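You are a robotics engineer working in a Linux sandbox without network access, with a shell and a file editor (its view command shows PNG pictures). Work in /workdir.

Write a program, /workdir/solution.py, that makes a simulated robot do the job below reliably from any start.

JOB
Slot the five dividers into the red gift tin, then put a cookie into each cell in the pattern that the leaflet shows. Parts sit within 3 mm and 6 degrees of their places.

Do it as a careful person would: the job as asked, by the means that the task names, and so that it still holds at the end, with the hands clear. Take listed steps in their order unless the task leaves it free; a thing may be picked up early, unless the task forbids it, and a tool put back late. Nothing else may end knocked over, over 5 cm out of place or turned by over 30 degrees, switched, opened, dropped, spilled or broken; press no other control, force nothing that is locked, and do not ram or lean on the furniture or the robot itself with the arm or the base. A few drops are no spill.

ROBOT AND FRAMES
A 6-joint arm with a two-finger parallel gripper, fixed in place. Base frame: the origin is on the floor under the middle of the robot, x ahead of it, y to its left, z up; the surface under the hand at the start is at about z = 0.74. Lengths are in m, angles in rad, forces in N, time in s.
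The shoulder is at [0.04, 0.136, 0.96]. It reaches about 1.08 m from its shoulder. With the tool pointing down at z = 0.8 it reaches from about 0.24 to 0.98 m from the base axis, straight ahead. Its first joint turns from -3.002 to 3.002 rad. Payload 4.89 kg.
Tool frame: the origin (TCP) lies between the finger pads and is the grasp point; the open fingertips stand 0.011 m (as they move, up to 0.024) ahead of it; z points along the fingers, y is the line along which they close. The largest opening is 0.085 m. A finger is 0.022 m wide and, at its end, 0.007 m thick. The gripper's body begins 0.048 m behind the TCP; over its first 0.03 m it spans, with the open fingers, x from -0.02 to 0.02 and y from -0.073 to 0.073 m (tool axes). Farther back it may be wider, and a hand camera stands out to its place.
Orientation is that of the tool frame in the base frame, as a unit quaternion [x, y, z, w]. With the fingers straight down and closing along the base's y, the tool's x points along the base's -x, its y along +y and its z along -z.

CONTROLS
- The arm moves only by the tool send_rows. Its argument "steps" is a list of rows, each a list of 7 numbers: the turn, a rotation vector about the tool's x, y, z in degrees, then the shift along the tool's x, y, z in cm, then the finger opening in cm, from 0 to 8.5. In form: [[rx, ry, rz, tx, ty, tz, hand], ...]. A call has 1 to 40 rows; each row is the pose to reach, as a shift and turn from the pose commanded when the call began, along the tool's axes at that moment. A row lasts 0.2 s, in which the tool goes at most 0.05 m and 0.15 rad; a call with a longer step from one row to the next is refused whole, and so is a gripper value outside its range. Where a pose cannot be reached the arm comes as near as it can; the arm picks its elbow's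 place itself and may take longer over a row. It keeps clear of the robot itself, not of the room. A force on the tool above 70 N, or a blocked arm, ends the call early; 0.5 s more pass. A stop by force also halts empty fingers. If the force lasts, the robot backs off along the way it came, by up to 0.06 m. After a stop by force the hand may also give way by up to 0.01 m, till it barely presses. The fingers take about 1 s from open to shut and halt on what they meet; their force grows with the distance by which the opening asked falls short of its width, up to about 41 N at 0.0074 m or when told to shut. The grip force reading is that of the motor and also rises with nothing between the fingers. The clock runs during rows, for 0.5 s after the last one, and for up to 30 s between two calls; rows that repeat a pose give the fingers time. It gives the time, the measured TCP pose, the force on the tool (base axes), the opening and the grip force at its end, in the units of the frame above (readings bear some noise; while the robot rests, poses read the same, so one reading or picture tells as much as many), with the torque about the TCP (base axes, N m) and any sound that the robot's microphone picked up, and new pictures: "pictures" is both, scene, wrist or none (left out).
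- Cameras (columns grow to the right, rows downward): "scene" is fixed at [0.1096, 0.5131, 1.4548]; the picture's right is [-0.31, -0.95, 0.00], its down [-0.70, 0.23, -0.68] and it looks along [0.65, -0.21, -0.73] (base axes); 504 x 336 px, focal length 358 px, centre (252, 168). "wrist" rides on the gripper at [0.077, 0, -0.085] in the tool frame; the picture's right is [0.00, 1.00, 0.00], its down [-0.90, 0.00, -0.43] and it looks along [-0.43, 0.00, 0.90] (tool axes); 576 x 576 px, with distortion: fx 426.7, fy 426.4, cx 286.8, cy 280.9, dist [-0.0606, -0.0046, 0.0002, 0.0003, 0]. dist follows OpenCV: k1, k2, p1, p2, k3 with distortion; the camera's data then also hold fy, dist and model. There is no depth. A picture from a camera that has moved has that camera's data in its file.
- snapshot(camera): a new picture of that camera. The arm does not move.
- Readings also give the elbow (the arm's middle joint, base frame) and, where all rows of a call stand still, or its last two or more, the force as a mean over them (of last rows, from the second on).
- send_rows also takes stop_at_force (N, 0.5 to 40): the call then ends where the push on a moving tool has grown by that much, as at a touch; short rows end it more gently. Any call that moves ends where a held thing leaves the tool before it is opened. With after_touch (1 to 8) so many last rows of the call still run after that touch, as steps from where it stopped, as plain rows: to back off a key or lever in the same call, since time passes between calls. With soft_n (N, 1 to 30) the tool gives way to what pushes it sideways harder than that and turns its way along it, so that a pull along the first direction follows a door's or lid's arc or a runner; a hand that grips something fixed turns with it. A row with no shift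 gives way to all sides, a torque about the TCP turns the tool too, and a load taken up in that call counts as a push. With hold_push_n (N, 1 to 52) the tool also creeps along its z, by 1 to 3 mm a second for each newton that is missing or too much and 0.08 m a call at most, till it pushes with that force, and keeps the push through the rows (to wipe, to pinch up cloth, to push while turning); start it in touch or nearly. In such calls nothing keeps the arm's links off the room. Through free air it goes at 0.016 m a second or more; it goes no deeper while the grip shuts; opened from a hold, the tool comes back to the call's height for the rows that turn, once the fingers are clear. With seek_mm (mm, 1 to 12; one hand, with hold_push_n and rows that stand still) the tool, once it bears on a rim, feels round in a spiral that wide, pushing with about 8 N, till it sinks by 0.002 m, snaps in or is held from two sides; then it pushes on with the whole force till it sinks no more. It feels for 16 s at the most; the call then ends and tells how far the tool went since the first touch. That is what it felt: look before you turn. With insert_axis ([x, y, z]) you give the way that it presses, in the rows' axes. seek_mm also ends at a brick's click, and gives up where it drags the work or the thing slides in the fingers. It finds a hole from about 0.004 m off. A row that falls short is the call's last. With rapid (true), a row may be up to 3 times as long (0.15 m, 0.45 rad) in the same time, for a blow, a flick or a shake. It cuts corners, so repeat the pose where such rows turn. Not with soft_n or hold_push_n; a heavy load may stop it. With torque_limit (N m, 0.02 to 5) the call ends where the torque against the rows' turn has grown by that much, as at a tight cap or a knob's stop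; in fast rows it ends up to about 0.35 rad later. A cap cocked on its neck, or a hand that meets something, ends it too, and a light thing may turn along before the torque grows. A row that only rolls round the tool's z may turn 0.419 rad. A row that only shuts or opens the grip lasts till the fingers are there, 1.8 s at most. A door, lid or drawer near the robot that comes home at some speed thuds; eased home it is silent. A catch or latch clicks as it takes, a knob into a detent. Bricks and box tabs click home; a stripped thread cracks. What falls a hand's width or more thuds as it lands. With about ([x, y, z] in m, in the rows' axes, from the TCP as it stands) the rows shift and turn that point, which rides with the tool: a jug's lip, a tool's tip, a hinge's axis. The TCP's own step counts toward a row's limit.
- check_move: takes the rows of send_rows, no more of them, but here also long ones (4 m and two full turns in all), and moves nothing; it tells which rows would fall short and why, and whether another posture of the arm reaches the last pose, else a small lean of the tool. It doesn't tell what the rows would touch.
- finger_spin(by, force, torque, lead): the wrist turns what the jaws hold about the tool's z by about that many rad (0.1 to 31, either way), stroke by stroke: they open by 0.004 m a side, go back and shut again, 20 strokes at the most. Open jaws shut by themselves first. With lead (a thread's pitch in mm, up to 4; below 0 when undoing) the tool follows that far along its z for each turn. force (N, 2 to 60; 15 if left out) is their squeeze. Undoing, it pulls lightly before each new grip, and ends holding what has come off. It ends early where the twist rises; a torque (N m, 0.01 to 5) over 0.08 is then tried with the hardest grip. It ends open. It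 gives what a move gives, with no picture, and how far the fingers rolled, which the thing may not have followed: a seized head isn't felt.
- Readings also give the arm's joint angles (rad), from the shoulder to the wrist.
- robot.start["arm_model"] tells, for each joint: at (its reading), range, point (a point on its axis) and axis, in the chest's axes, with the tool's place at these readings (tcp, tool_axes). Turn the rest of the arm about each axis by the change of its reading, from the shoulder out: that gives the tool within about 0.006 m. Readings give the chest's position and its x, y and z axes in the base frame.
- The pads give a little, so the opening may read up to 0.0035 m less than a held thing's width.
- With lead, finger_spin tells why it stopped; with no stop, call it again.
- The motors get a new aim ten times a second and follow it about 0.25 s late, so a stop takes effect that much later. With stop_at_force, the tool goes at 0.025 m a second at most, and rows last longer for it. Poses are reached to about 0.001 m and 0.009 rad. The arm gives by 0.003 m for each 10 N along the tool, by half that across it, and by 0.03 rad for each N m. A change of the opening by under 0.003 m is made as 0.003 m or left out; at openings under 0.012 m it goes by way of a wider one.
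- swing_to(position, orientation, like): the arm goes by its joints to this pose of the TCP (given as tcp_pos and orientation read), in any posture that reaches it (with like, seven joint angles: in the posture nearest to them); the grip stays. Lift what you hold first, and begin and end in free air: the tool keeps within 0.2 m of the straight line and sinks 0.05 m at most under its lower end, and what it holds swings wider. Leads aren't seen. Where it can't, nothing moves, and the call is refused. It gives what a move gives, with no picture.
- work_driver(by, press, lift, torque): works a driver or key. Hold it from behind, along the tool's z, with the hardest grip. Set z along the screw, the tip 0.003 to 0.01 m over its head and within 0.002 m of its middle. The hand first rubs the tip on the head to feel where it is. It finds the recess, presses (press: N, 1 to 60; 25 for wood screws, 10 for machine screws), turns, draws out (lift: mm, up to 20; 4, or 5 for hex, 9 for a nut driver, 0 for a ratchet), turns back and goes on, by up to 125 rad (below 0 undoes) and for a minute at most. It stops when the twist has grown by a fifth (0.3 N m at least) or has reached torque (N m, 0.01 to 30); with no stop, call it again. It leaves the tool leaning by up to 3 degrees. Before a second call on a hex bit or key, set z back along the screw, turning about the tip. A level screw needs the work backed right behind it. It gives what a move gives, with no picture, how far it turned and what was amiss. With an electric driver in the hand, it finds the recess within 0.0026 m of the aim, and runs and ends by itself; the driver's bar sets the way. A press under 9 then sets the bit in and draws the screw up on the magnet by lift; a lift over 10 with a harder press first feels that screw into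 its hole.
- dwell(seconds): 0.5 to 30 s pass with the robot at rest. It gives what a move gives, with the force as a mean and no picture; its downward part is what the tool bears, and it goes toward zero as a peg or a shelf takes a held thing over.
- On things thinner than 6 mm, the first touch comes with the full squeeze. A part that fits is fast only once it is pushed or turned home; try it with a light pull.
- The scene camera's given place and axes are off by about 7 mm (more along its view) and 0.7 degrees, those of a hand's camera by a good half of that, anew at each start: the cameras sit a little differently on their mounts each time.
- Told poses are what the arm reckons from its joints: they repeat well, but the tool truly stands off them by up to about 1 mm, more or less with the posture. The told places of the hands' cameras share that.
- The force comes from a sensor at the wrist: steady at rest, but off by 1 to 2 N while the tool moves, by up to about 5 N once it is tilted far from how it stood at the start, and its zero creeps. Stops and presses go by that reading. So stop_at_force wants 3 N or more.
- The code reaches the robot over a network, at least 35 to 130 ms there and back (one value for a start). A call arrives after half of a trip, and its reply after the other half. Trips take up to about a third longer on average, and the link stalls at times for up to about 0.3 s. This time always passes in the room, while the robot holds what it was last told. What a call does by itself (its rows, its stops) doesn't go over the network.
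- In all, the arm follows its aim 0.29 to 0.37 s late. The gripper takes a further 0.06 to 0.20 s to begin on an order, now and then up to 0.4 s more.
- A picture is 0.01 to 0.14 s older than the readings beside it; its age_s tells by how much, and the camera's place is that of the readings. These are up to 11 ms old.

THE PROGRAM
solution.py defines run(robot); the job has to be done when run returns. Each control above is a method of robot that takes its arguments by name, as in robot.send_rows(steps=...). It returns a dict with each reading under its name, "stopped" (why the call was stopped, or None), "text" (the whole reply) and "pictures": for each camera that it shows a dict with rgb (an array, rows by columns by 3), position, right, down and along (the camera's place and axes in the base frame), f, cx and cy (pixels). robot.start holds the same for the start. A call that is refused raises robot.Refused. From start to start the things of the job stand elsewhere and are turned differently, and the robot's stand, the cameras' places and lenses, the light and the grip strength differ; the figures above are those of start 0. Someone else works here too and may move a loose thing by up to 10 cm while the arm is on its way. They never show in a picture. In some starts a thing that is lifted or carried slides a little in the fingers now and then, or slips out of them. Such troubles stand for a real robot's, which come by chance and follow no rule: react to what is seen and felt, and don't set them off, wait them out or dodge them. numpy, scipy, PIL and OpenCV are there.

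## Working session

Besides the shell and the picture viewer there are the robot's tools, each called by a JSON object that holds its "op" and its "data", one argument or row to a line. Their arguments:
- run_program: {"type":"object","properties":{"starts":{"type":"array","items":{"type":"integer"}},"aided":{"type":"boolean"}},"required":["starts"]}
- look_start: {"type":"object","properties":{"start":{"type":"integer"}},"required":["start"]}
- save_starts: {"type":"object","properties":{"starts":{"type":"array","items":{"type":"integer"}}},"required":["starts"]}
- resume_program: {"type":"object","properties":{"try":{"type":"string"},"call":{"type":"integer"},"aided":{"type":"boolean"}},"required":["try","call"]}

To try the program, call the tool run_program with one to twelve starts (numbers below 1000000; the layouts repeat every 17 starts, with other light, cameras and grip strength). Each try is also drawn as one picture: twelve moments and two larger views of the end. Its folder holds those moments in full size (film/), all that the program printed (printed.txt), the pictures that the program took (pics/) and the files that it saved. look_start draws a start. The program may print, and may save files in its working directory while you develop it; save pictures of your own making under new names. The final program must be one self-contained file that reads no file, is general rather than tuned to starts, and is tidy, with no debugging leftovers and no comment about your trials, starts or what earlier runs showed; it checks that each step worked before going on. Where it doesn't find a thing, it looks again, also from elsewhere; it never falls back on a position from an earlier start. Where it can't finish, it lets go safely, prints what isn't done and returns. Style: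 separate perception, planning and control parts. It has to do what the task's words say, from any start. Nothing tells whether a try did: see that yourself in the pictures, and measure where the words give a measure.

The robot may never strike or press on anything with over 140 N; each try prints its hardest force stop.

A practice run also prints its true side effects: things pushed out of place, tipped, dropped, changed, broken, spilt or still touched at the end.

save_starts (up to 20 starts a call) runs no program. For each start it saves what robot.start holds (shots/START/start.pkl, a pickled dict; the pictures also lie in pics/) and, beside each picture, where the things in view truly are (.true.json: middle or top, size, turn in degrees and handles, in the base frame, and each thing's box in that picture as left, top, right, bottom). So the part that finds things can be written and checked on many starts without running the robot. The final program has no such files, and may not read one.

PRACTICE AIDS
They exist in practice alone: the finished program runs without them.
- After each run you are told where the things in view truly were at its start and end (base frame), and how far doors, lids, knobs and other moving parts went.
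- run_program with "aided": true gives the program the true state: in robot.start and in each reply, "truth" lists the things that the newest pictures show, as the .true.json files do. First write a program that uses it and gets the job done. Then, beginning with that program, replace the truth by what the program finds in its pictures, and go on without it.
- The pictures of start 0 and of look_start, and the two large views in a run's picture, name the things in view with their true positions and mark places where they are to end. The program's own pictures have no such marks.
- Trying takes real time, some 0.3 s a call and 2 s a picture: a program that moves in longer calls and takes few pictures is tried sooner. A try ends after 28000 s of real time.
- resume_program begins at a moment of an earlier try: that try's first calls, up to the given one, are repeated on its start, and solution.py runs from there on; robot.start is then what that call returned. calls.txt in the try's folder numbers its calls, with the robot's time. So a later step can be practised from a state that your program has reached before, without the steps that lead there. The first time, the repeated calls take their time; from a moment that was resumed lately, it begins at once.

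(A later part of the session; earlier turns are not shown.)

View /workdir/runs/002_start1/pics/000_scene.png

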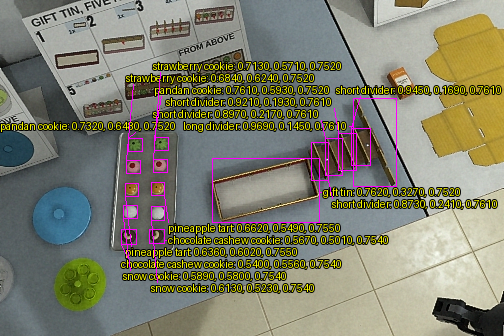

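View /workdir/v/wrists0.png

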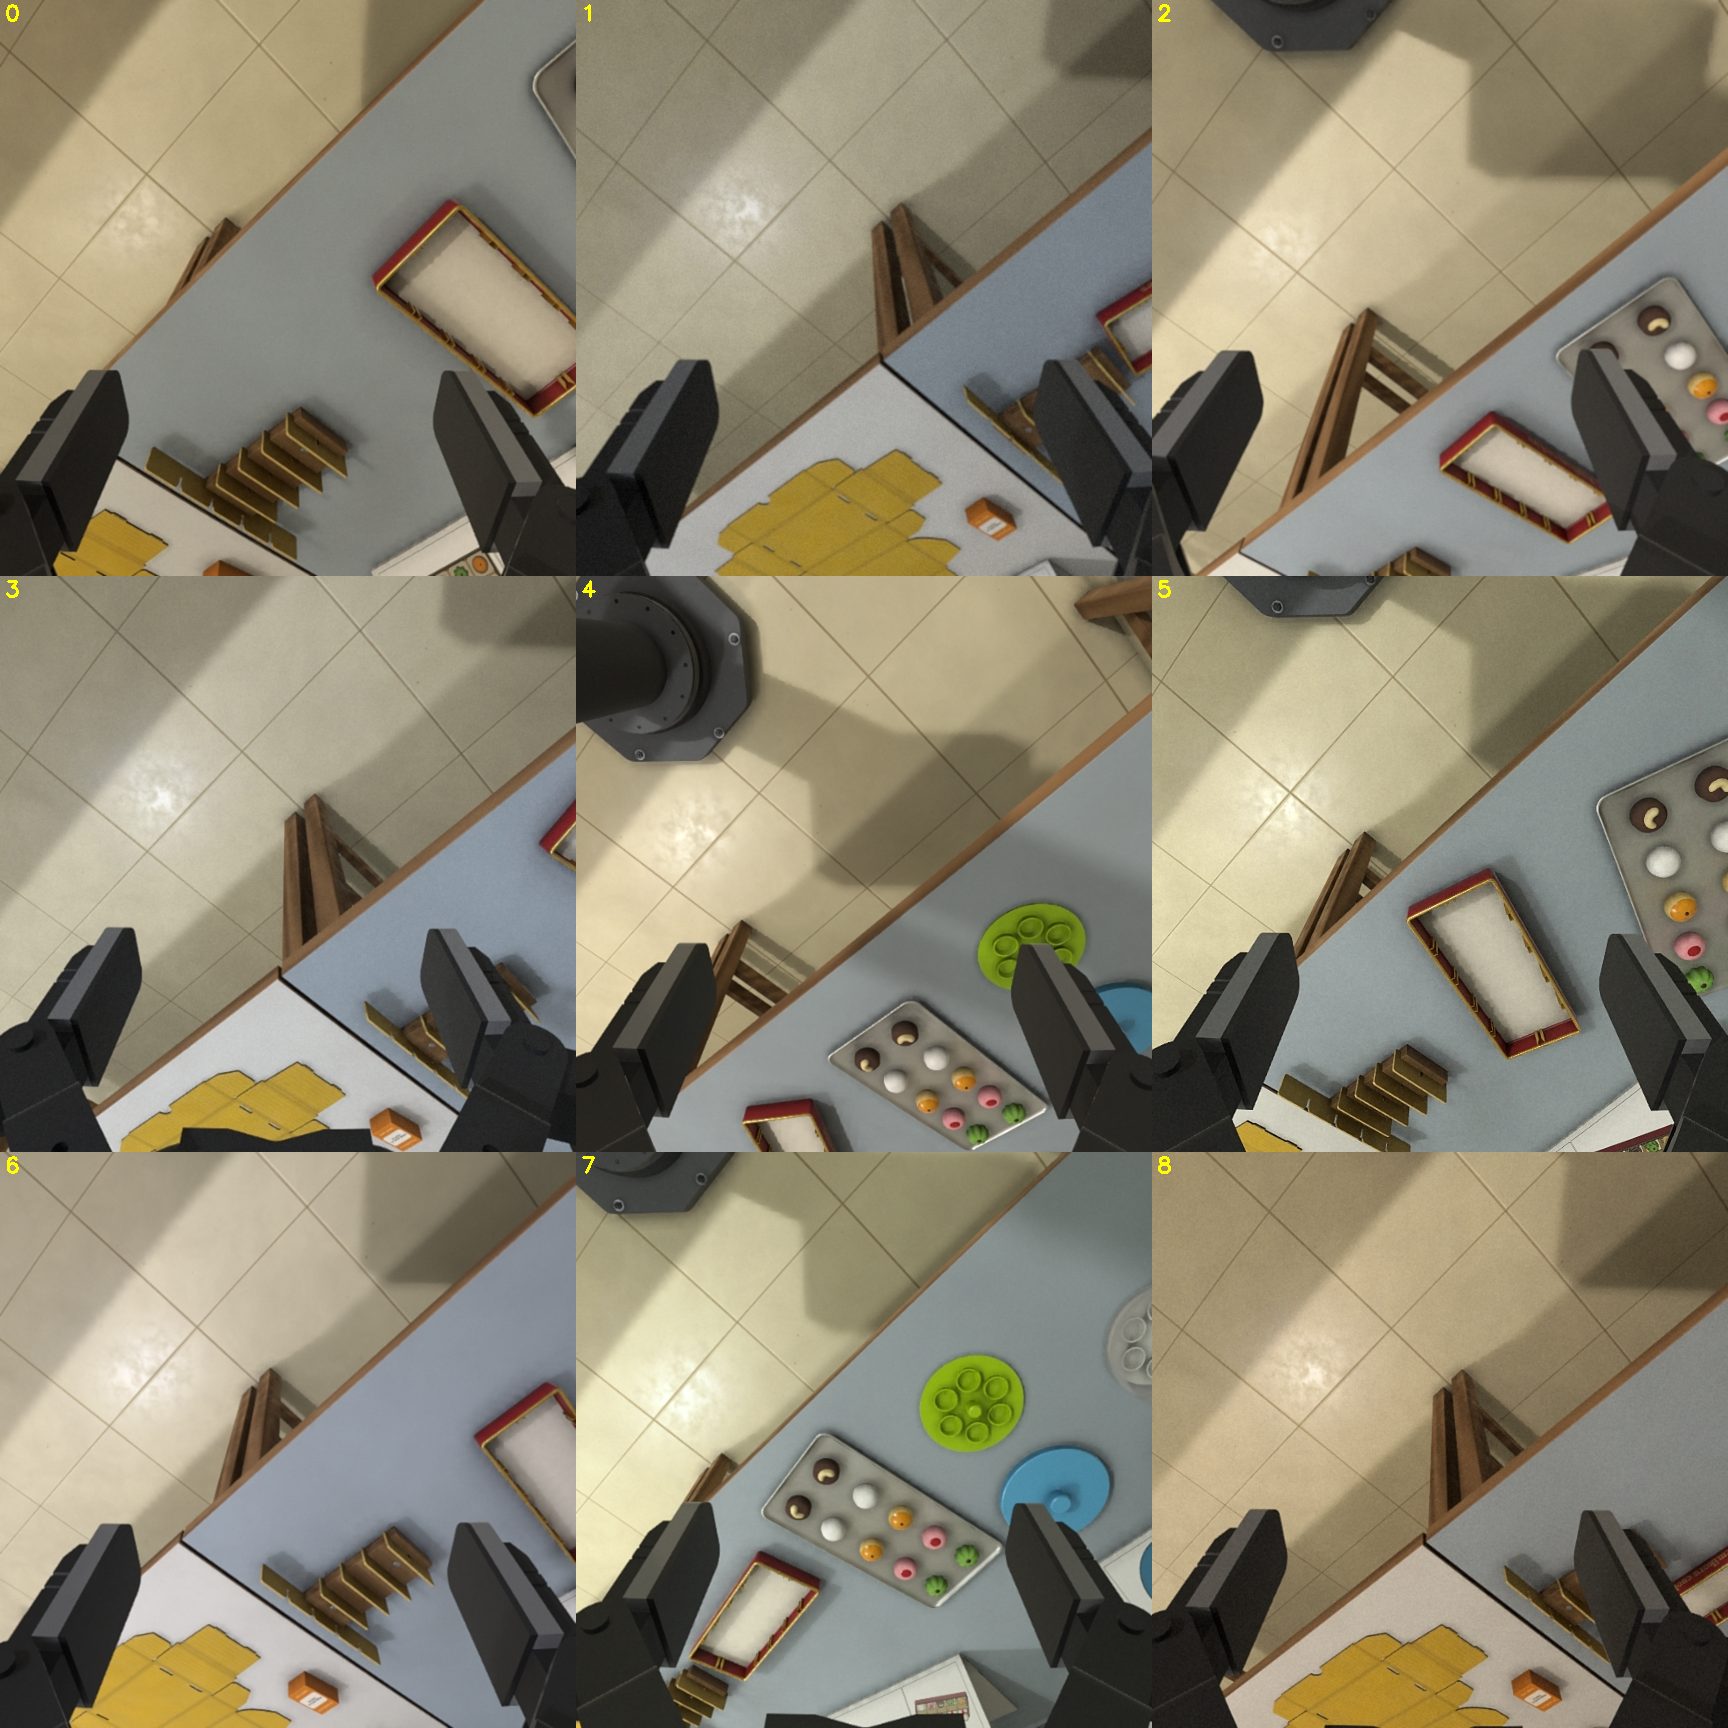

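```bash
cd /workdir; mkdir -p dev; cat > dev/base.py <<'EOF'
import numpy as np, cv2, pickle, time
from scipy.spatial.transform import Rotation as Rot

def down(yaw):
    "tool pointing down, tool x along heading yaw"
    x=np.array([np.cos(yaw),np.sin(yaw),0]); z=np.array([0,0,-1.]); return np.column_stack([x,np.cross(z,x),z])

class Arm:
    def __init__(s,robot):
        s.r=robot; s.take(robot.start); s.hand=8.5
    def take(s,d):
        s.last=d; s.p=np.array(d['tcp_pos']); s.R=Rot.from_quat(d['orientation']).as_matrix(); return d
    def rows(s,p,R,step=0.04,ang=0.12,hand=None):
        if hand is not None: s.hand=hand
        dp=s.R.T@(np.asarray(p)-s.p); rv=Rot.from_matrix(s.R.T@R).as_rotvec()
        n=int(max(1,np.ceil(np.linalg.norm(dp)/step),np.ceil(np.linalg.norm(rv)/ang)))
        return [[*np.degrees(rv*k/n),*(100*dp*k/n),s.hand] for k in range(1,n+1)]
    def go(s,p,R,step=0.04,ang=0.12,hand=None,hold=1,**kw):
        rows=s.rows(p,R,step,ang,hand); rows+=[rows[-1]]*hold
        return s.take(s.r.send_rows(steps=[[float(v) for v in r] for r in rows],**kw))
def brief(d):
    return {k:d[k] for k in ('time_s','tcp_pos','orientation','wrist_force','torque','opening','finger_force','stopped')}
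EOF
cat dev/base.py > solution.py; cat >> solution.py <<'EOF'
def run(robot):
    a=Arm(robot); tr=robot.start['truth']; print(tr)
    if isinstance(tr,dict): tr=tr['things']
    tin=[t for t in tr if t['name']=='gift tin'][0]
    c=np.array(tin['centre']); y=np.radians(tin['yaw'])
    cam=robot.start['pictures']['wrist']
    off=a.R.T@(cam['position']-a.p); print(off, a.R.T@cam['along'],cam['f'],cam['dist'])
    log=[]
    def shot(p,R,hand=None):
        d=a.go(p,R,hand=hand,pictures='wrist'); print(np.round(p,4),np.round(Rot.from_matrix(R).as_quat(),4),brief(d)); log.append(d)
    R=down(y+np.pi)
    shot([c[0],c[1],0.9],R)
    print(a.last['text'])
    shot([c[0],c[1],0.81],R)
    shot([c[0]+0.07*np.cos(y),c[1]+0.07*np.sin(y),0.80],R)
    R=down(y+np.pi/2)
    shot([c[0],c[1],0.82],R)
    shot([c[0],c[1],0.79],R)
    shot([c[0],c[1],0.85],R)
    ld=np.array([t for t in tr if t['name']=='long divider'][0]['centre'])
    R=down(np.radians(135))
    shot([ld[0]-0.04,ld[1]+0.04,0.85],R)
    shot([ld[0]-0.096,ld[1]+0.096,0.80],R)
    shot([ld[0],ld[1],0.81],R)
    R=down(np.radians(225))
    shot([ld[0]-0.04,ld[1]+0.04,0.85],R)
    shot([ld[0]-0.048,ld[1]+0.048,0.80],R)
    shot([0.65,0.45,0.95],R@Rot.from_rotvec([0,-0.9,0]).as_matrix())
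    shot([0.72,0.55,0.92],R@Rot.from_rotvec([0,-1.1,0]).as_matrix())
    shot([0.6,0.45,0.95],R)
    ck=np.array([t['centre'] for t in tr if 'divider' not in t['name'] and 'tin' not in t['name']]).mean(0)
    shot([ck[0],ck[1],0.86],R)
    shot([ck[0],ck[1],0.80],R)
    pickle.dump(log,open('log.pkl','wb'))
EOF
```

```text
(no output)
```

{"op": "run_program", "data": {
  "starts": [5],
  "aided": true
}}

```text
start 5: the program ran to its end; ended at 33 s after 16 calls; force stops 0; side effects: none; picture: runs/003_start5/film.png
truly, at the start (base frame, m): gift tin middle [0.613, 0.362, 0.752], turned 30.0 degrees; long divider middle [0.863, 0.181, 0.761], turned 45.0 degrees; short divider middle [0.767, 0.277, 0.761], turned 45.0 degrees; short divider middle [0.791, 0.253, 0.761], turned 45.0 degrees; short divider middle [0.815, 0.229, 0.761], turned 45.0 degrees; short divider middle [0.839, 0.205, 0.761], turned 45.0 degrees; pineapple tart middle [0.501, 0.587, 0.755], turned -129.0 degrees; pineapple tart middle [0.53, 0.535, 0.755], turned -160.0 degrees; pandan cookie middle [0.596, 0.637, 0.752], turned 37.0 degrees; pandan cookie middle [0.626, 0.583, 0.752], turned -8.0 degrees; chocolate cashew cookie middle [0.407, 0.537, 0.754], turned 90.0 degrees; chocolate cashew cookie middle [0.437, 0.483, 0.754], turned -176.0 degrees; strawberry cookie middle [0.549, 0.611, 0.752], turned 62.0 degrees; strawberry cookie middle [0.579, 0.559, 0.752], turned -143.0 degrees; snow cookie middle [0.456, 0.563, 0.754], turned 107.0 degrees; snow cookie middle [0.481, 0.507, 0.754], turned -25.0 degrees
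truly, at the end (base frame, m): gift tin middle [0.613, 0.362, 0.752], turned 30.0 degrees; long divider middle [0.863, 0.181, 0.761], turned 45.0 degrees; short divider middle [0.767, 0.277, 0.761], turned 45.0 degrees; short divider middle [0.791, 0.253, 0.761], turned 45.0 degrees; short divider middle [0.815, 0.229, 0.761], turned 45.0 degrees; short divider middle [0.839, 0.205, 0.761], turned 45.0 degrees; pineapple tart middle [0.501, 0.587, 0.755], turned -129.0 degrees; pineapple tart middle [0.53, 0.535, 0.755], turned -160.0 degrees; pandan cookie middle [0.596, 0.637, 0.752], turned 37.0 degrees; pandan cookie middle [0.626, 0.583, 0.752], turned -8.0 degrees; chocolate cashew cookie middle [0.407, 0.537, 0.754], turned 90.0 degrees; chocolate cashew cookie middle [0.437, 0.483, 0.754], turned -176.0 degrees; strawberry cookie middle [0.549, 0.611, 0.752], turned 62.0 degrees; strawberry cookie middle [0.579, 0.559, 0.752], turned -143.0 degrees; snow cookie middle [0.456, 0.563, 0.754], turned 107.0 degrees; snow cookie middle [0.481, 0.507, 0.754], turned -25.0 degrees
 0.0852, 'finger_force': 0.1, 'stopped': None}
[0.767 0.277 0.8  ] [0.3827 0.9239 0.     0.    ] {'time_s': 15.4, 'tcp_pos': [0.7666, 0.2772, 0.8], 'orientation': [0.381, 0.925, -0.001, 0.002], 'wrist_force': [0.3, -0.2, 0.7], 'torque': [0.07, 0.01, -0.01], 'opening': 0.0852, 'finger_force': 0.0, 'stopped': None}
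[0.863 0.181 0.81 ] [0.3827 0.9239 0.     0.    ] {'time_s': 17.2, 'tcp_pos': [0.8633, 0.1809, 0.8103], 'orientation': [0.381, 0.925, 0.0, 0.001], 'wrist_force': [-0.2, 0.3, 0.3], 'torque': [-0.04, -0.05, -0.04], 'opening': 0.0852, 'finger_force': 0.1, 'stopped': None}
[0.823 0.221 0.85 ] [-0.3827  0.9239  0.      0.    ] {'time_s': 20.9, 'tcp_pos': [0.8228, 0.221, 0.85], 'orientation': [-0.382, 0.924, 0.001, 0.002], 'wrist_force': [-0.1, -0.2, 0.2], 'torque': [0.06, -0.06, -0.01], 'opening': 0.0852, 'finger_force': 0.1, 'stopped': None}
[0.815 0.229 0.8  ] [-0.3827  0.9239  0.      0.    ] {'time_s': 22.3, 'tcp_pos': [0.8153, 0.2291, 0.8], 'orientation': [-0.382, 0.924, 0.002, -0.001], 'wrist_force': [-0.1, 0.2, 0.5], 'torque': [-0.03, -0.01, 0.01], 'opening': 0.0852, 'finger_force': 0.0, 'stopped': None}
[0.65 0.45 0.95] [-0.3446  0.8319  0.1665  0.4019] {'time_s': 24.8, 'tcp_pos': [0.6496, 0.4512, 0.9489], 'orientation': [-0.344, 0.833, 0.164, 0.402], 'wrist_force': [-2.6, -0.6, -0.9], 'torque': [0.17, -0.27, -0.17], 'opening': 0.0852, 'finger_force': 0.1, 'stopped': None}
[0.72 0.55 0.92] [-0.3262  0.7876  0.2     0.4829] {'time_s': 26.6, 'tcp_pos': [0.72, 0.5498, 0.9197], 'orientation': [-0.326, 0.788, 0.2, 0.482], 'wrist_force': [-3.0, -0.3, -0.7], 'torque': [0.13, -0.23, -0.24], 'opening': 0.0852, 'finger_force': 0.0, 'stopped': None}
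[0.6  0.45 0.95] [-0.3827  0.9239  0.      0.    ] {'time_s': 29.6, 'tcp_pos': [0.6004, 0.4492, 0.9501], 'orientation': [-0.384, 0.923, 0.001, 0.002], 'wrist_force': [0.1, 0.3, -0.1], 'torque': [-0.03, 0.01, 0.01], 'opening': 0.0852, 'finger_force': 0.1, 'stopped': None}
[0.5162 0.5602 0.86  ] [-0.3827  0.9239  0.      0.    ] {'time_s': 31.5, 'tcp_pos': [0.5159, 0.5609, 0.8596], 'orientation': [-0.383, 0.924, -0.001, 0.0], 'wrist_force': [0.0, -0.5, 0.8], 'torque': [0.07, -0.03, -0.01], 'opening': 0.0852, 'finger_force': 0.1, 'stopped': None}
[0.5162 0.5602 0.8   ] [-0.3827  0.9239  0.      0.    ] {'time_s': 32.9, 'tcp_pos': [0.5165, 0.5598, 0.8], 'orientation': [-0.383, 0.924, 0.0, 0.0], 'wrist_force': [-0.6, 0.3, 0.6], 'torque': [-0.06, -0.11, 0.0], 'opening': 0.0852, 'finger_force': 0.1, 'stopped': None}
```

```bash
cd /workdir; ls runs/003_start5 runs/003_start5/pics; head -c 4500 runs/003_start5/printed.txt | tail -c 2200; cat runs/003_start5/calls.txt | head -5 | cut -c1-300
cat > dev/mont.py <<'EOF'
import sys,cv2,numpy as np
# mont.py out cols scale files...
out,cols,sc=sys.argv[1],int(sys.argv[2]),float(sys.argv[3])
ims=[]
for f in sys.argv[4:]:
    im=cv2.imread(f); im=cv2.resize(im,None,fx=sc,fy=sc,interpolation=cv2.INTER_CUBIC if sc>1 else cv2.INTER_AREA)
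    cv2.putText(im,f.split('/')[-1][:-4],(5,16),0,0.5,(0,255,255),1); ims.append(im)
h=max(i.shape[0] for i in ims); w=max(i.shape[1] for i in ims)
ims=[cv2.copyMakeBorder(i,0,h-i.shape[0],0,w-i.shape[1],0) for i in ims]
while len(ims)%cols: ims.append(np.zeros_like(ims[0]))
cv2.imwrite(out,np.vstack([np.hstack(ims[i:i+cols]) for i in range(0,len(ims),cols)]))
EOF
python3 dev/mont.py v/a.png 3 1 runs/003_start5/pics/00[1-6]_wrist.png
```

```text
runs/003_start5:
calls.txt
film
film.png
log.pkl
pics
printed.txt
solution.py

runs/003_start5/pics:
000_scene.json
000_scene.png
000_wrist.json
000_wrist.png
001_wrist.json
001_wrist.png
002_wrist.json
002_wrist.png
003_wrist.json
003_wrist.png
005_wrist.json
005_wrist.png
006_wrist.json
006_wrist.png
007_wrist.json
007_wrist.png
009_wrist.json
009_wrist.png
010_wrist.json
010_wrist.png
011_wrist.json
011_wrist.png
013_wrist.json
013_wrist.png
014_wrist.json
014_wrist.png
016_wrist.json
016_wrist.png
017_wrist.json
017_wrist.png
018_wrist.json
018_wrist.png
020_wrist.json
020_wrist.png
021_wrist.json
021_wrist.png
t': 0, 'foot_top_z': [0.744, 0.764]}]
[ 0.07717397 -0.00060692 -0.08464432] [-4.31009813e-01  3.24908926e-04  9.02338365e-01] 426.7 [-0.0606 -0.0046  0.0002  0.0003  0.    ]
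[0.613 0.362 0.9  ] [-0.2588  0.9659  0.      0.    ] {'time_s': 2.3, 'tcp_pos': [0.614, 0.3614, 0.8997], 'orientation': [-0.258, 0.966, 0.0, 0.001], 'wrist_force': [-0.8, 0.1, 0.8], 'torque': [-0.01, -0.14, -0.01], 'opening': 0.0852, 'finger_force': 0.1, 'stopped': None}
time_s: 2.3
tcp_pos: [0.614, 0.3614, 0.8997]
orientation: [-0.258, 0.966, 0.0, 0.001]
wrist_force: [-0.8, 0.1, 0.8]
torque: [-0.01, -0.14, -0.01]
opening: 0.0852
finger_force: 0.1
joint angles: [0.375, 0.503, 0.0, 1.578, 2.082, 1.573, -0.147]
elbow: [0.2479, 0.0809, 1.3319]
joints allow a turn about the tool's z of: [3.142, -2.793]
chest position: [-0.0, -0.0, 0.9601]
chest axes: [[1.0, 0.0, 0.0], [0.0, 1.0, 0.0], [0.0, 0.0, 1.0]]
[0.613 0.362 0.81 ] [-0.2588  0.9659  0.      0.    ] {'time_s': 3.9, 'tcp_pos': [0.6123, 0.3624, 0.8108], 'orientation': [-0.258, 0.966, 0.0, 0.001], 'wrist_force': [-0.8, 0.1, 0.5], 'torque': [0.0, -0.13, -0.02], 'opening': 0.0852, 'finger_force': 0.1, 'stopped': None}
[0.6736 0.397  0.8   ] [-0.2588  0.9659  0.      0.    ] {'time_s': 5.2, 'tcp_pos': [0.6732, 0.3969, 0.7992], 'orientation': [-0.258, 0.966, 0.002, -0.002], 'wrist_force': [-0.3, 0.0, 0.7], 'torque': [0.0, -0.08, 0.0], 'opening': 0.0852, 'finger_force': 0.1, 'stopped': None}
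[0.613 0.362 0.82 ] [0.5   0.866 0.    0.   ] {'time_s': 9.0, 'tcp_pos': [0.6128, 0.3618, 0.8202], 'orientation': [0.499, 0.867, 0.001, 0.002], 'wrist_force': [0.3, 0.4, -0.4], 'torque': [-0.03, 0.04, -0.02], 'opening': 0.0852, 'finger_force': 0.0, 'stopped': None}
[0.613 0.362 0.79 ] [0.5   0.866 0.    0.   ] {'time_s': 10.2, 'tcp_pos': [0.6132, 0.3617, 0.7896], 'orientation': [0.499, 0.867, -0.003, 0.001], 'wrist_force': [0.0, 0.3, 0.4], 'torque': [-0.04, -0.01, 0.0], 'opening': 0.0852, 'finger_force': 0.0, 'stopped': None}
[0.613 0.362 0.85 ] [0.5   0.866 0.    0.   ] {'time_s': 11.5, 'tcp_pos': [0.6135, 0.3623, 0.8506], 'orientation': [0.501, 0.866, 0.001, 0.0], 'wrist_force': [-0.4, 0.4, -0.1], 'torque': [-0.03, -0.09, -0.03], 'opening': 0.0852, 'finger_f1 2.3 s send_rows
2 3.9 s send_rows
3 5.2 s send_rows
4 9.0 s send_rows
5 10.2 s send_rows
```

View /workdir/v/a.png

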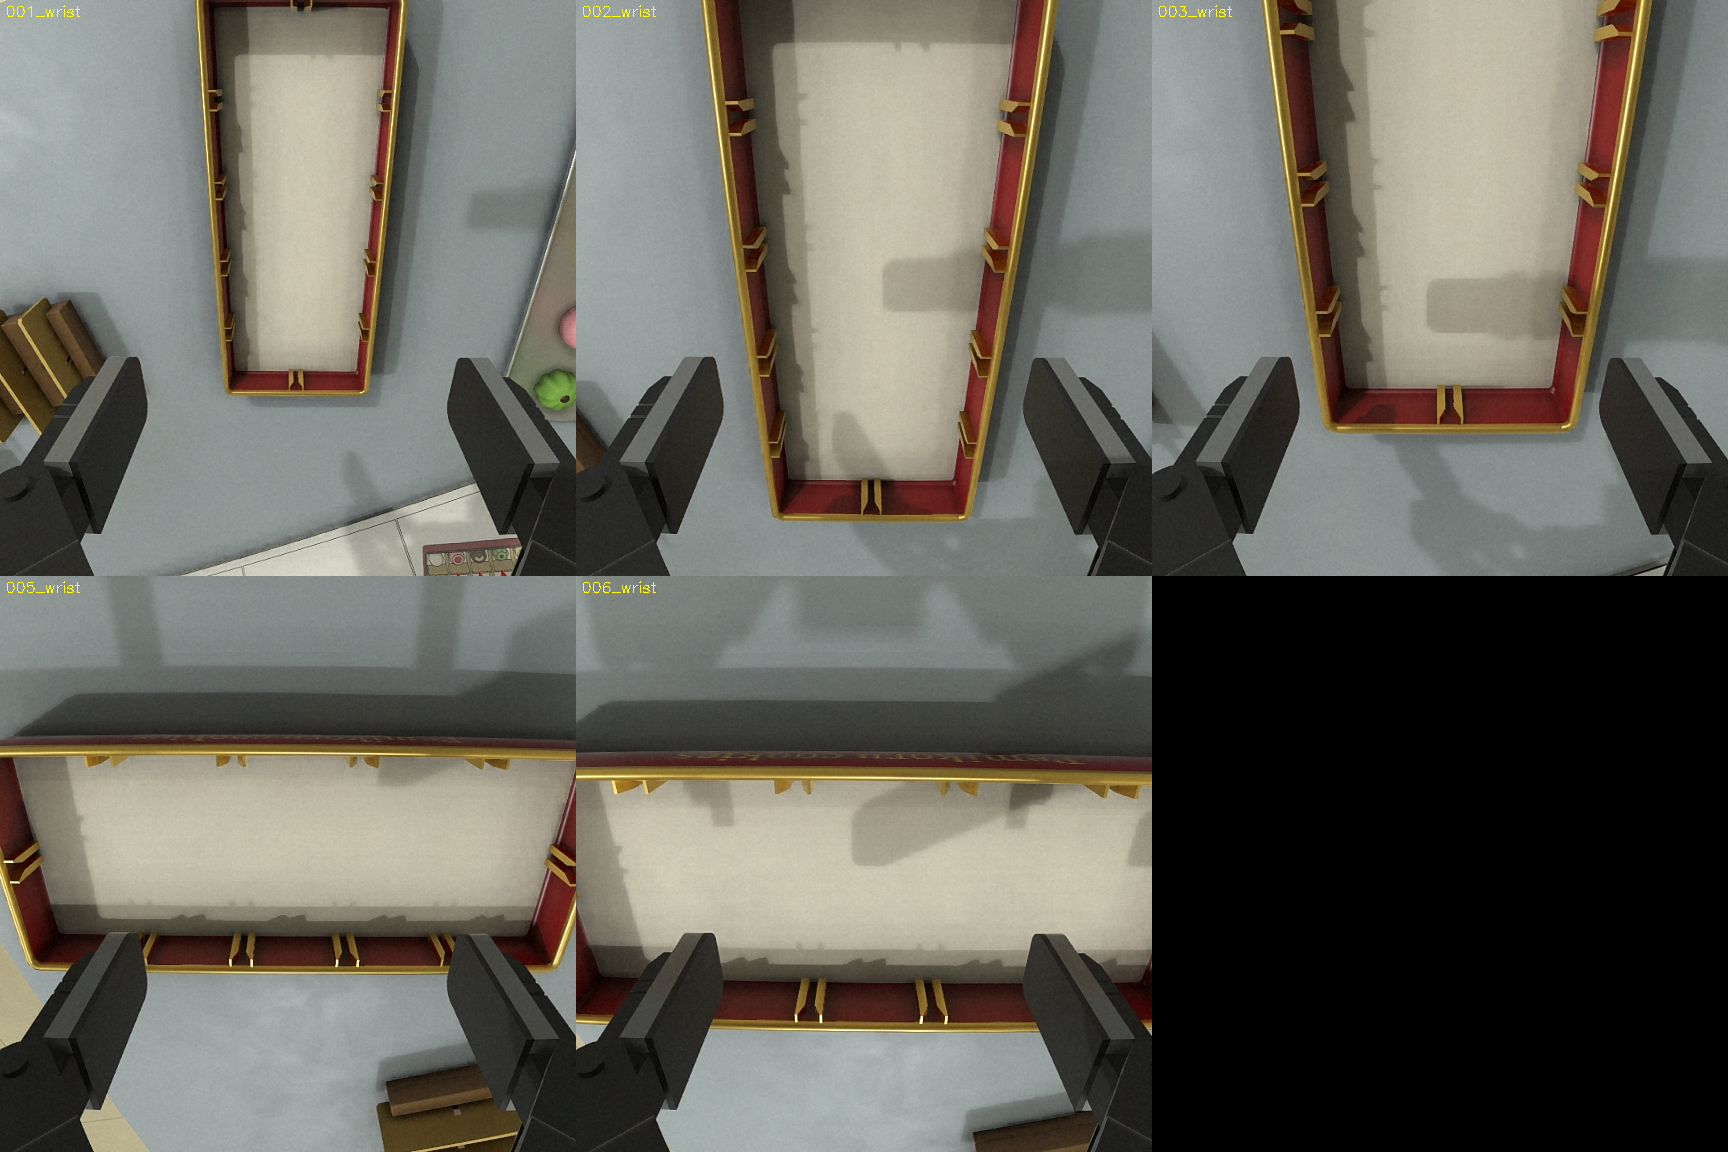

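```bash
cd /workdir; P=runs/003_start5/pics; python3 dev/mont.py v/a.png 3 1 $P/009_wrist.png $P/010_wrist.png $P/011_wrist.png $P/013_wrist.png $P/014_wrist.png $P/016_wrist.png $P/017_wrist.png $P/020_wrist.png $P/021_wrist.png
```

```text
(no output)
```

View /workdir/v/a.png

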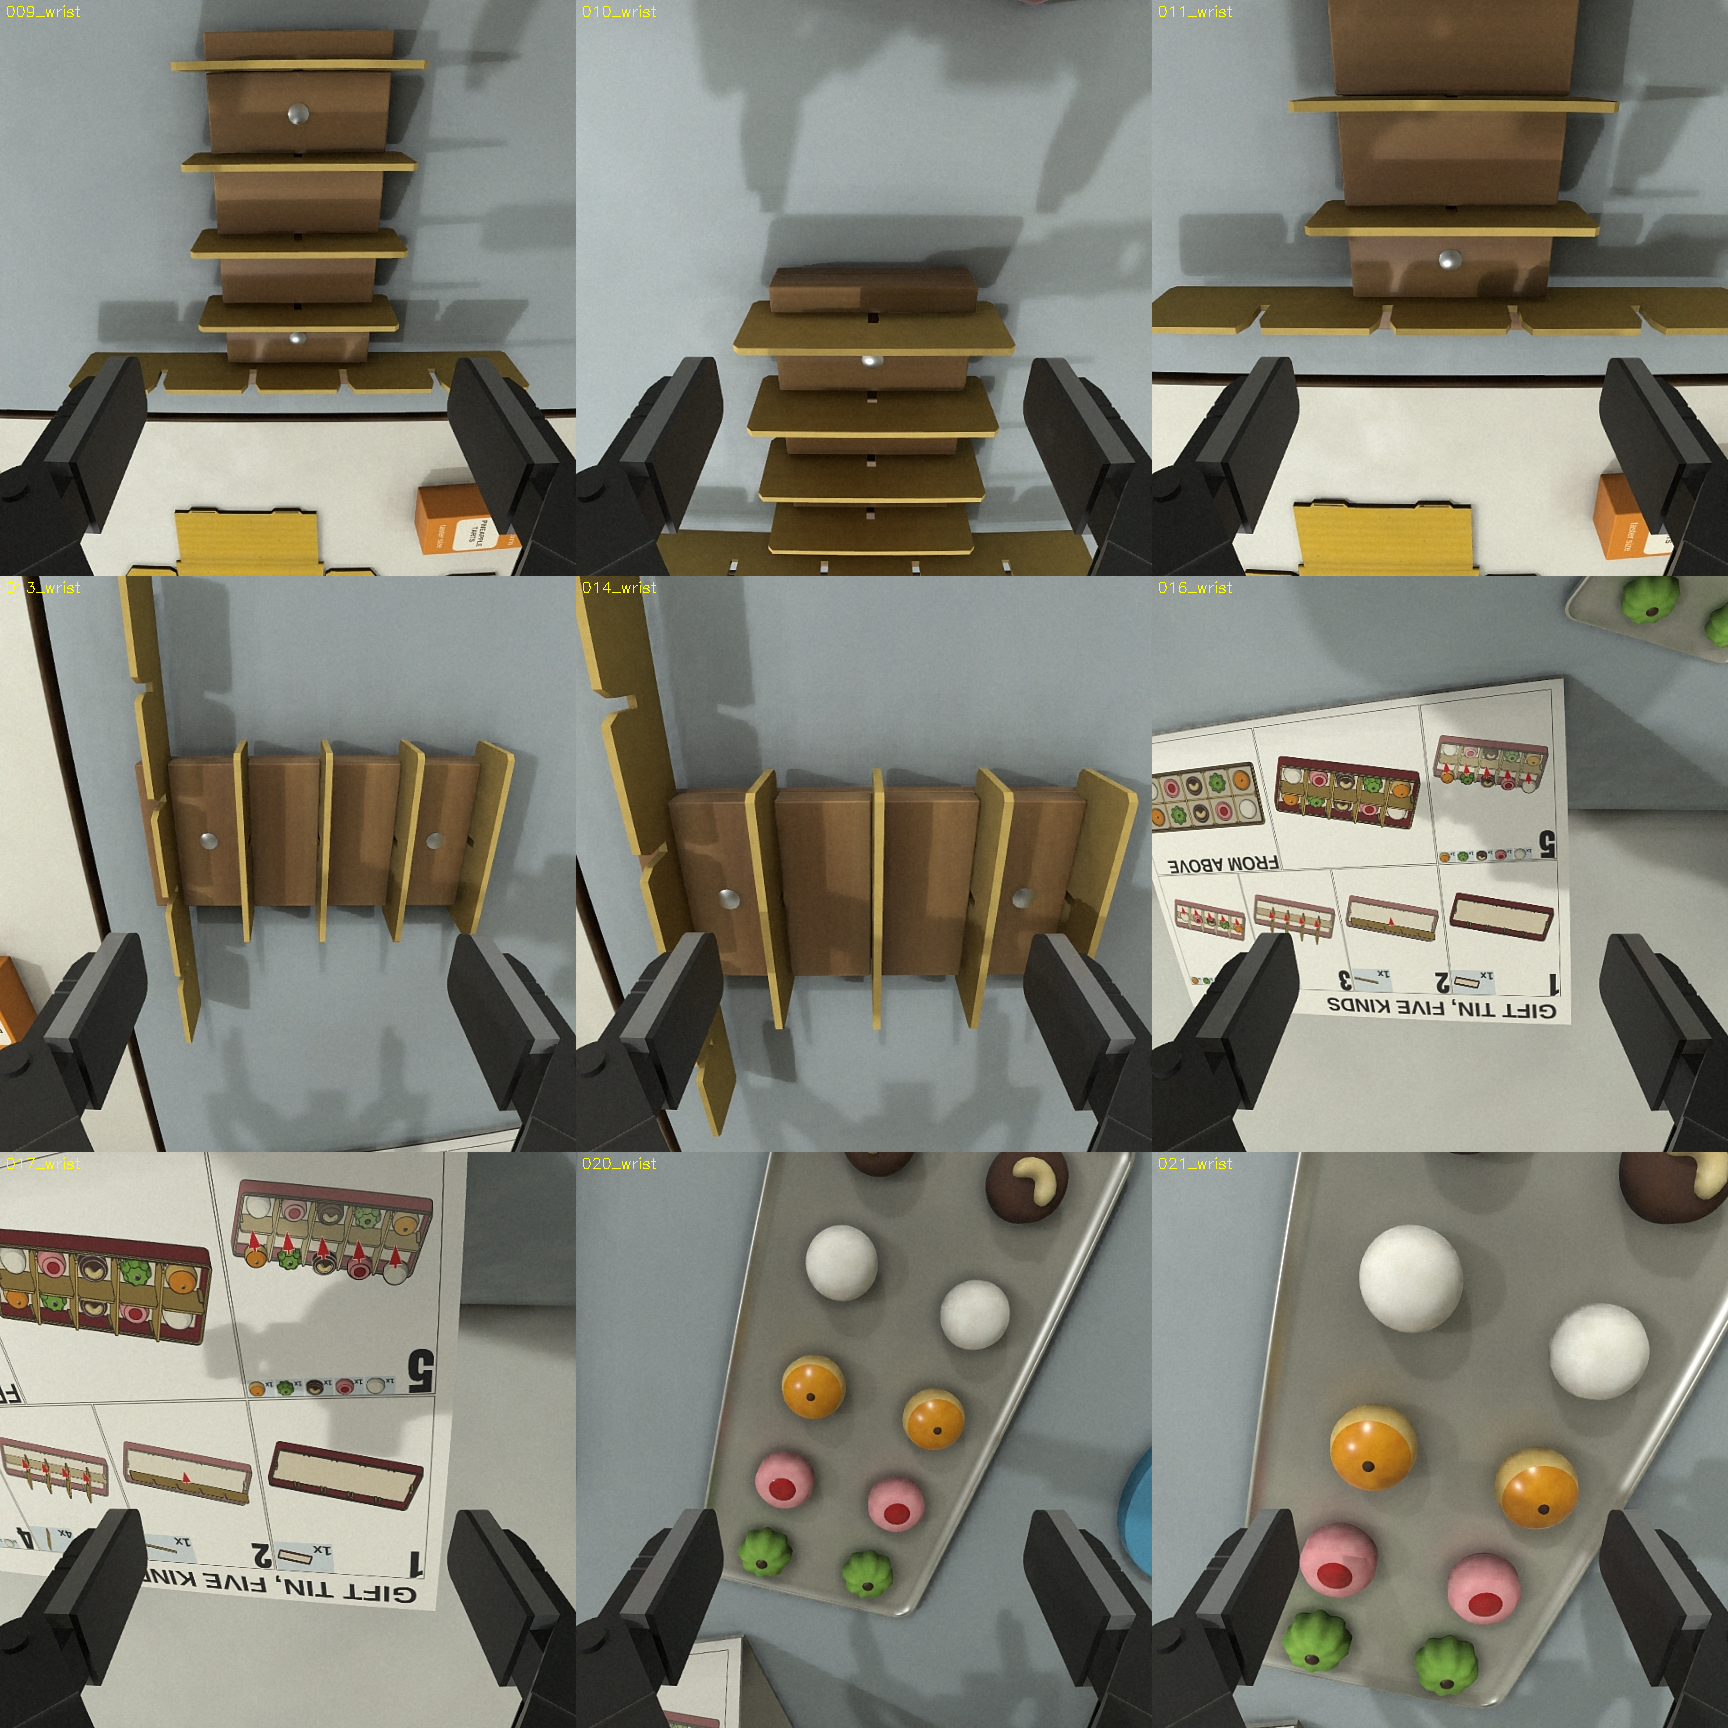

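```bash
cd /workdir; python3 -c "
import cv2,numpy as np,pickle,json
P='runs/003_start5/pics/'
def c(f,x,y,w=140,h=100,k=4): return cv2.resize(cv2.imread(P+f+'_wrist.png')[y:y+h,x:x+w],None,fx=k,fy=k,interpolation=cv2.INTER_CUBIC)
cv2.imwrite('v/a.png',np.vstack([np.hstack([c('003',230,350),c('003',100,130),c('003',140,350)]),np.hstack([c('011',60,260),c('010',140,270),c('014',0,70)])]))
from scipy.spatial.transform import Rotation as Rot
for s in range(17):
    d=pickle.load(open(f'shots/{s}/start.pkl','rb')); w=d['pictures']['wrist']; R=np.array(d['arm_model']['tool_axes']).T
    R2=Rot.from_quat(d['orientation']).as_matrix()
    t=json.load(open(f'shots/{s}/pics/000_scene.true.json'))['things']
    ck=np.array([x['centre'] for x in t if 'divider' not in x['name'] and 'tin' not in x['name']])
    print(s,np.round(R2.T@(w['position']-d['tcp_pos']),4),np.round(R2.T@w['along'],3),w['f'],w['cx'],w['cy'],w.get('dist'),w['rgb'].shape, 'cookie r max %.3f'%np.hypot(ck[:,0]-.06,ck[:,1]).max(), d['arm_model']['point'][0])
"
```

```text
0 [ 0.0775 -0.0005 -0.0844] [-0.43   0.002  0.903] 426.7 286.8 280.9 [-0.0606 -0.0046  0.0002  0.0003  0.    ] (576, 576, 3) cookie r max 0.810 [0.06, 0.0, 0.0]
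1 [ 0.0762 -0.0004 -0.0846] [-0.429  0.     0.903] 426.7 286.8 280.9 [-0.0606 -0.0046  0.0002  0.0003  0.    ] (576, 576, 3) cookie r max 0.934 [0.06, 0.0, 0.0]
2 [ 0.0767  0.0003 -0.0842] [-0.431  0.     0.903] 426.7 286.8 280.9 [-0.0606 -0.0046  0.0002  0.0003  0.    ] (576, 576, 3) cookie r max 0.887 [0.06, 0.0, 0.0]
3 [ 0.0769 -0.0006 -0.0846] [-0.43  -0.001  0.903] 426.7 286.8 280.9 [-0.0606 -0.0046  0.0002  0.0003  0.    ] (576, 576, 3) cookie r max 0.870 [0.06, 0.0, 0.0]
4 [ 0.0763  0.0003 -0.0848] [-0.429  0.     0.903] 426.7 286.8 280.9 [-0.0606 -0.0046  0.0002  0.0003  0.    ] (576, 576, 3) cookie r max 0.839 [0.06, 0.0, 0.0]
5 [ 0.0772 -0.0006 -0.0846] [-0.431  0.     0.902] 426.7 286.8 280.9 [-0.0606 -0.0046  0.0002  0.0003  0.    ] (576, 576, 3) cookie r max 0.833 [0.06, 0.0, 0.0]
6 [ 0.0769 -0.0003 -0.0843] [-0.431 -0.002  0.902] 426.7 286.8 280.9 [-0.0606 -0.0046  0.0002  0.0003  0.    ] (576, 576, 3) cookie r max 0.871 [0.06, 0.0, 0.0]
7 [ 0.0773 -0.0003 -0.0846] [-0.431  0.001  0.902] 426.7 286.8 280.9 [-0.0606 -0.0046  0.0002  0.0003  0.    ] (576, 576, 3) cookie r max 0.887 [0.06, 0.0, 0.0]
8 [ 0.0766 -0.0002 -0.0844] [-0.432 -0.001  0.902] 426.7 286.8 280.9 [-0.0606 -0.0046  0.0002  0.0003  0.    ] (576, 576, 3) cookie r max 0.837 [0.06, 0.0, 0.0]
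9 [ 0.0766  0.0003 -0.0845] [-0.429 -0.     0.903] 426.7 286.8 280.9 [-0.0606 -0.0046  0.0002  0.0003  0.    ] (576, 576, 3) cookie r max 0.778 [0.06, 0.0, 0.0]
10 [ 0.0768 -0.0009 -0.0845] [-0.428  0.     0.904] 426.7 286.8 280.9 [-0.0606 -0.0046  0.0002  0.0003  0.    ] (576, 576, 3) cookie r max 0.866 [0.06, 0.0, 0.0]
11 [ 0.0773  0.0006 -0.0844] [-0.43  -0.001  0.903] 426.7 286.8 280.9 [-0.0606 -0.0046  0.0002  0.0003  0.    ] (576, 576, 3) cookie r max 0.974 [0.06, 0.0, 0.0]
12 [ 0.0773 -0.0002 -0.0846] [-0.431 -0.001  0.902] 426.7 286.8 280.9 [-0.0606 -0.0046  0.0002  0.0003  0.    ] (576, 576, 3) cookie r max 0.850 [0.06, 0.0, 0.0]
13 [ 0.0775  0.0001 -0.0845] [-0.432  0.     0.902] 426.7 286.8 280.9 [-0.0606 -0.0046  0.0002  0.0003  0.    ] (576, 576, 3) cookie r max 0.832 [0.06, 0.0, 0.0]
14 [ 0.0771 -0.0007 -0.0845] [-0.429 -0.001  0.903] 426.7 286.8 280.9 [-0.0606 -0.0046  0.0002  0.0003  0.    ] (576, 576, 3) cookie r max 0.915 [0.06, 0.0, 0.0]
15 [ 0.0764 -0.0003 -0.0846] [-0.429  0.002  0.903] 426.7 286.8 280.9 [-0.0606 -0.0046  0.0002  0.0003  0.    ] (576, 576, 3) cookie r max 0.837 [0.06, 0.0, 0.0]
16 [ 0.0765 -0.0002 -0.0849] [-0.43   0.002  0.903] 426.7 286.8 280.9 [-0.0606 -0.0046  0.0002  0.0003  0.    ] (576, 576, 3) cookie r max 0.848 [0.06, 0.0, 0.0]
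```

View /workdir/v/a.png

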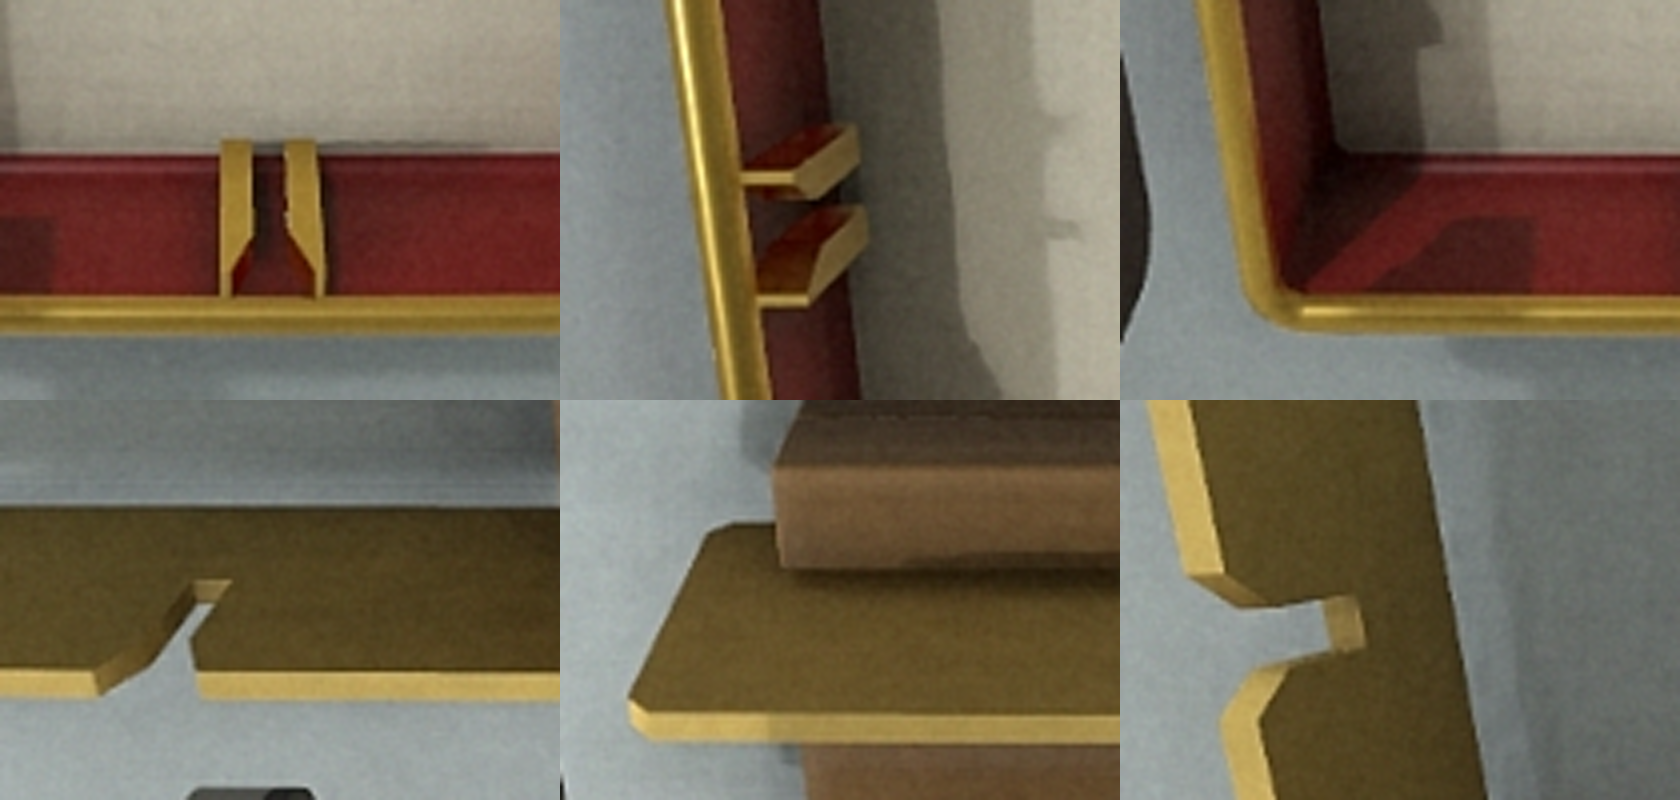

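```bash
cd /workdir; python3 -c "
import numpy as np,pickle
from scipy.spatial.transform import Rotation as Rot
np.set_printoptions(precision=4,suppress=True,linewidth=200)
L=pickle.load(open('runs/003_start5/log.pkl','rb'))
st=pickle.load(open('shots/5/start.pkl','rb')); M=st['arm_model']
def fk(q):
    R=np.array(M['tool_axes']).T; p=np.array(M['tcp'])
    for i in range(6,-1,-1):
        ax=np.array(M['axis'][i]); 
        if not ax.any(): continue
        r=Rot.from_rotvec(ax*(q[i]-M['at'][i])).as_matrix(); c=np.array(M['point'][i]); p=c+r@(p-c); R=r@R
    return p+[0,0,0.96],R
for d in L:
    w=d['pictures']['wrist']; R=Rot.from_quat(d['orientation']).as_matrix(); C=np.column_stack([w['right'],w['down'],w['along']])
    p,Rf=fk(d['joint angles'])
    print(R.T@(w['position']-d['tcp_pos']), Rot.from_matrix(R.T@C).as_rotvec(), 'fk',p-d['tcp_pos'],Rot.from_matrix(R.T@Rf).as_rotvec(), Rf.T@(w['position']-p), w['age_s'])
print(L[0].keys())
"
```

```text
[ 0.0776 -0.0003 -0.0846] [-0.3478 -0.3501  1.5415] fk [-0.0006 -0.0001 -0.0007] [ 0.0019  0.0013 -0.    ] [ 0.0771 -0.0006 -0.0852] 0.039
[ 0.0774 -0.0004 -0.0844] [-0.3481 -0.3507  1.5415] fk [ 0.0001 -0.0001  0.0001] [ 0.0021 -0.0007 -0.    ] [ 0.0773 -0.0005 -0.0844] 0.038
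[ 0.0772 -0.0006 -0.0845] [-0.3495 -0.3486  1.5416] fk [-0.0003  0.0004  0.0002] [-0.0002 -0.0005 -0.001 ] [ 0.0771 -0.001  -0.0843] 0.026
[ 0.0757 -0.0004 -0.0848] [-0.3481 -0.3473  1.5417] fk [ 0.0002 -0.0001  0.    ] [-0.0002  0.0016 -0.0005] [ 0.0761 -0.0005 -0.0847] 0.024
[ 0.0763 -0.0004 -0.0846] [-0.3501 -0.3486  1.5407] fk [0.0001 0.0002 0.0002] [-0.0004 -0.     -0.0005] [ 0.0762 -0.0006 -0.0844] 0.021
[ 0.0763 -0.0006 -0.0847] [-0.3478 -0.3475  1.5422] fk [-0.0002  0.      0.0002] [-0.0005  0.0004  0.    ] [ 0.0762 -0.0004 -0.0845] 0.043
[ 0.0764 -0.0006 -0.0845] [-0.3498 -0.3497  1.5421] fk [ 0.0003 -0.0002  0.    ] [-0.0007 -0.0007  0.0006] [ 0.0767 -0.0007 -0.0845] 0.045
[ 0.0764 -0.0004 -0.0846] [-0.3487 -0.3487  1.5424] fk [-0.0003 -0.0003 -0.0009] [0.0015 0.0018 0.0006] [ 0.0766 -0.0002 -0.0854] 0.034
[ 0.0765 -0.0005 -0.0845] [-0.3481 -0.3503  1.5423] fk [-0.0003  0.0003 -0.0005] [0.0023 0.0002 0.0006] [ 0.0761 -0.0007 -0.0851] 0.024
[ 0.0771 -0.0005 -0.0847] [-0.3483 -0.3477  1.5419] fk [0.0006 0.0001 0.0008] [0.0014 0.0003 0.    ] [ 0.0776 -0.0003 -0.0839] 0.032
[ 0.0775 -0.0002 -0.0846] [-0.348  -0.3503  1.5426] fk [0.0001 0.0005 0.0005] [ 0.0024 -0.0006  0.    ] [ 0.0778 -0.0008 -0.0841] 0.03
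[ 0.0772 -0.0008 -0.0852] [-0.3509 -0.3459  1.542 ] fk [ 0.0006 -0.0005  0.0008] [-0.0006 -0.0007 -0.0006] [ 0.0778  0.0001 -0.0848] 0.023
[ 0.0771 -0.0005 -0.0853] [-0.3487 -0.347   1.5436] fk [ 0.0002 -0.0003  0.0003] [-0.0009  0.0011  0.0007] [ 0.0774 -0.0001 -0.0851] 0.023
[ 0.0774 -0.0003 -0.0846] [-0.3472 -0.3485  1.5432] fk [ 0.0001 -0.0005  0.0005] [0.0014 0.0017 0.0015] [ 0.0773 -0.0001 -0.084 ] 0.051
[ 0.0774 -0.0006 -0.0842] [-0.3511 -0.3492  1.541 ] fk [ 0.0002 -0.0004 -0.0003] [ 0.0004 -0.0006 -0.0021] [ 0.0771 -0.0001 -0.0846] 0.051
[ 0.0776 -0.0002 -0.0844] [-0.3494 -0.3498  1.5411] fk [ 0.     -0.0001 -0.0004] [ 0.0002  0.     -0.0001] [ 0.0776 -0.0001 -0.0848] 0.04
dict_keys(['stopped', 'text', 'time_s', 'tcp_pos', 'orientation', 'wrist_force', 'torque', 'opening', 'finger_force', 'joint angles', 'elbow', "joints allow a turn about the tool's z of", 'chest position', 'chest axes', 'truth', 'pictures'])
```

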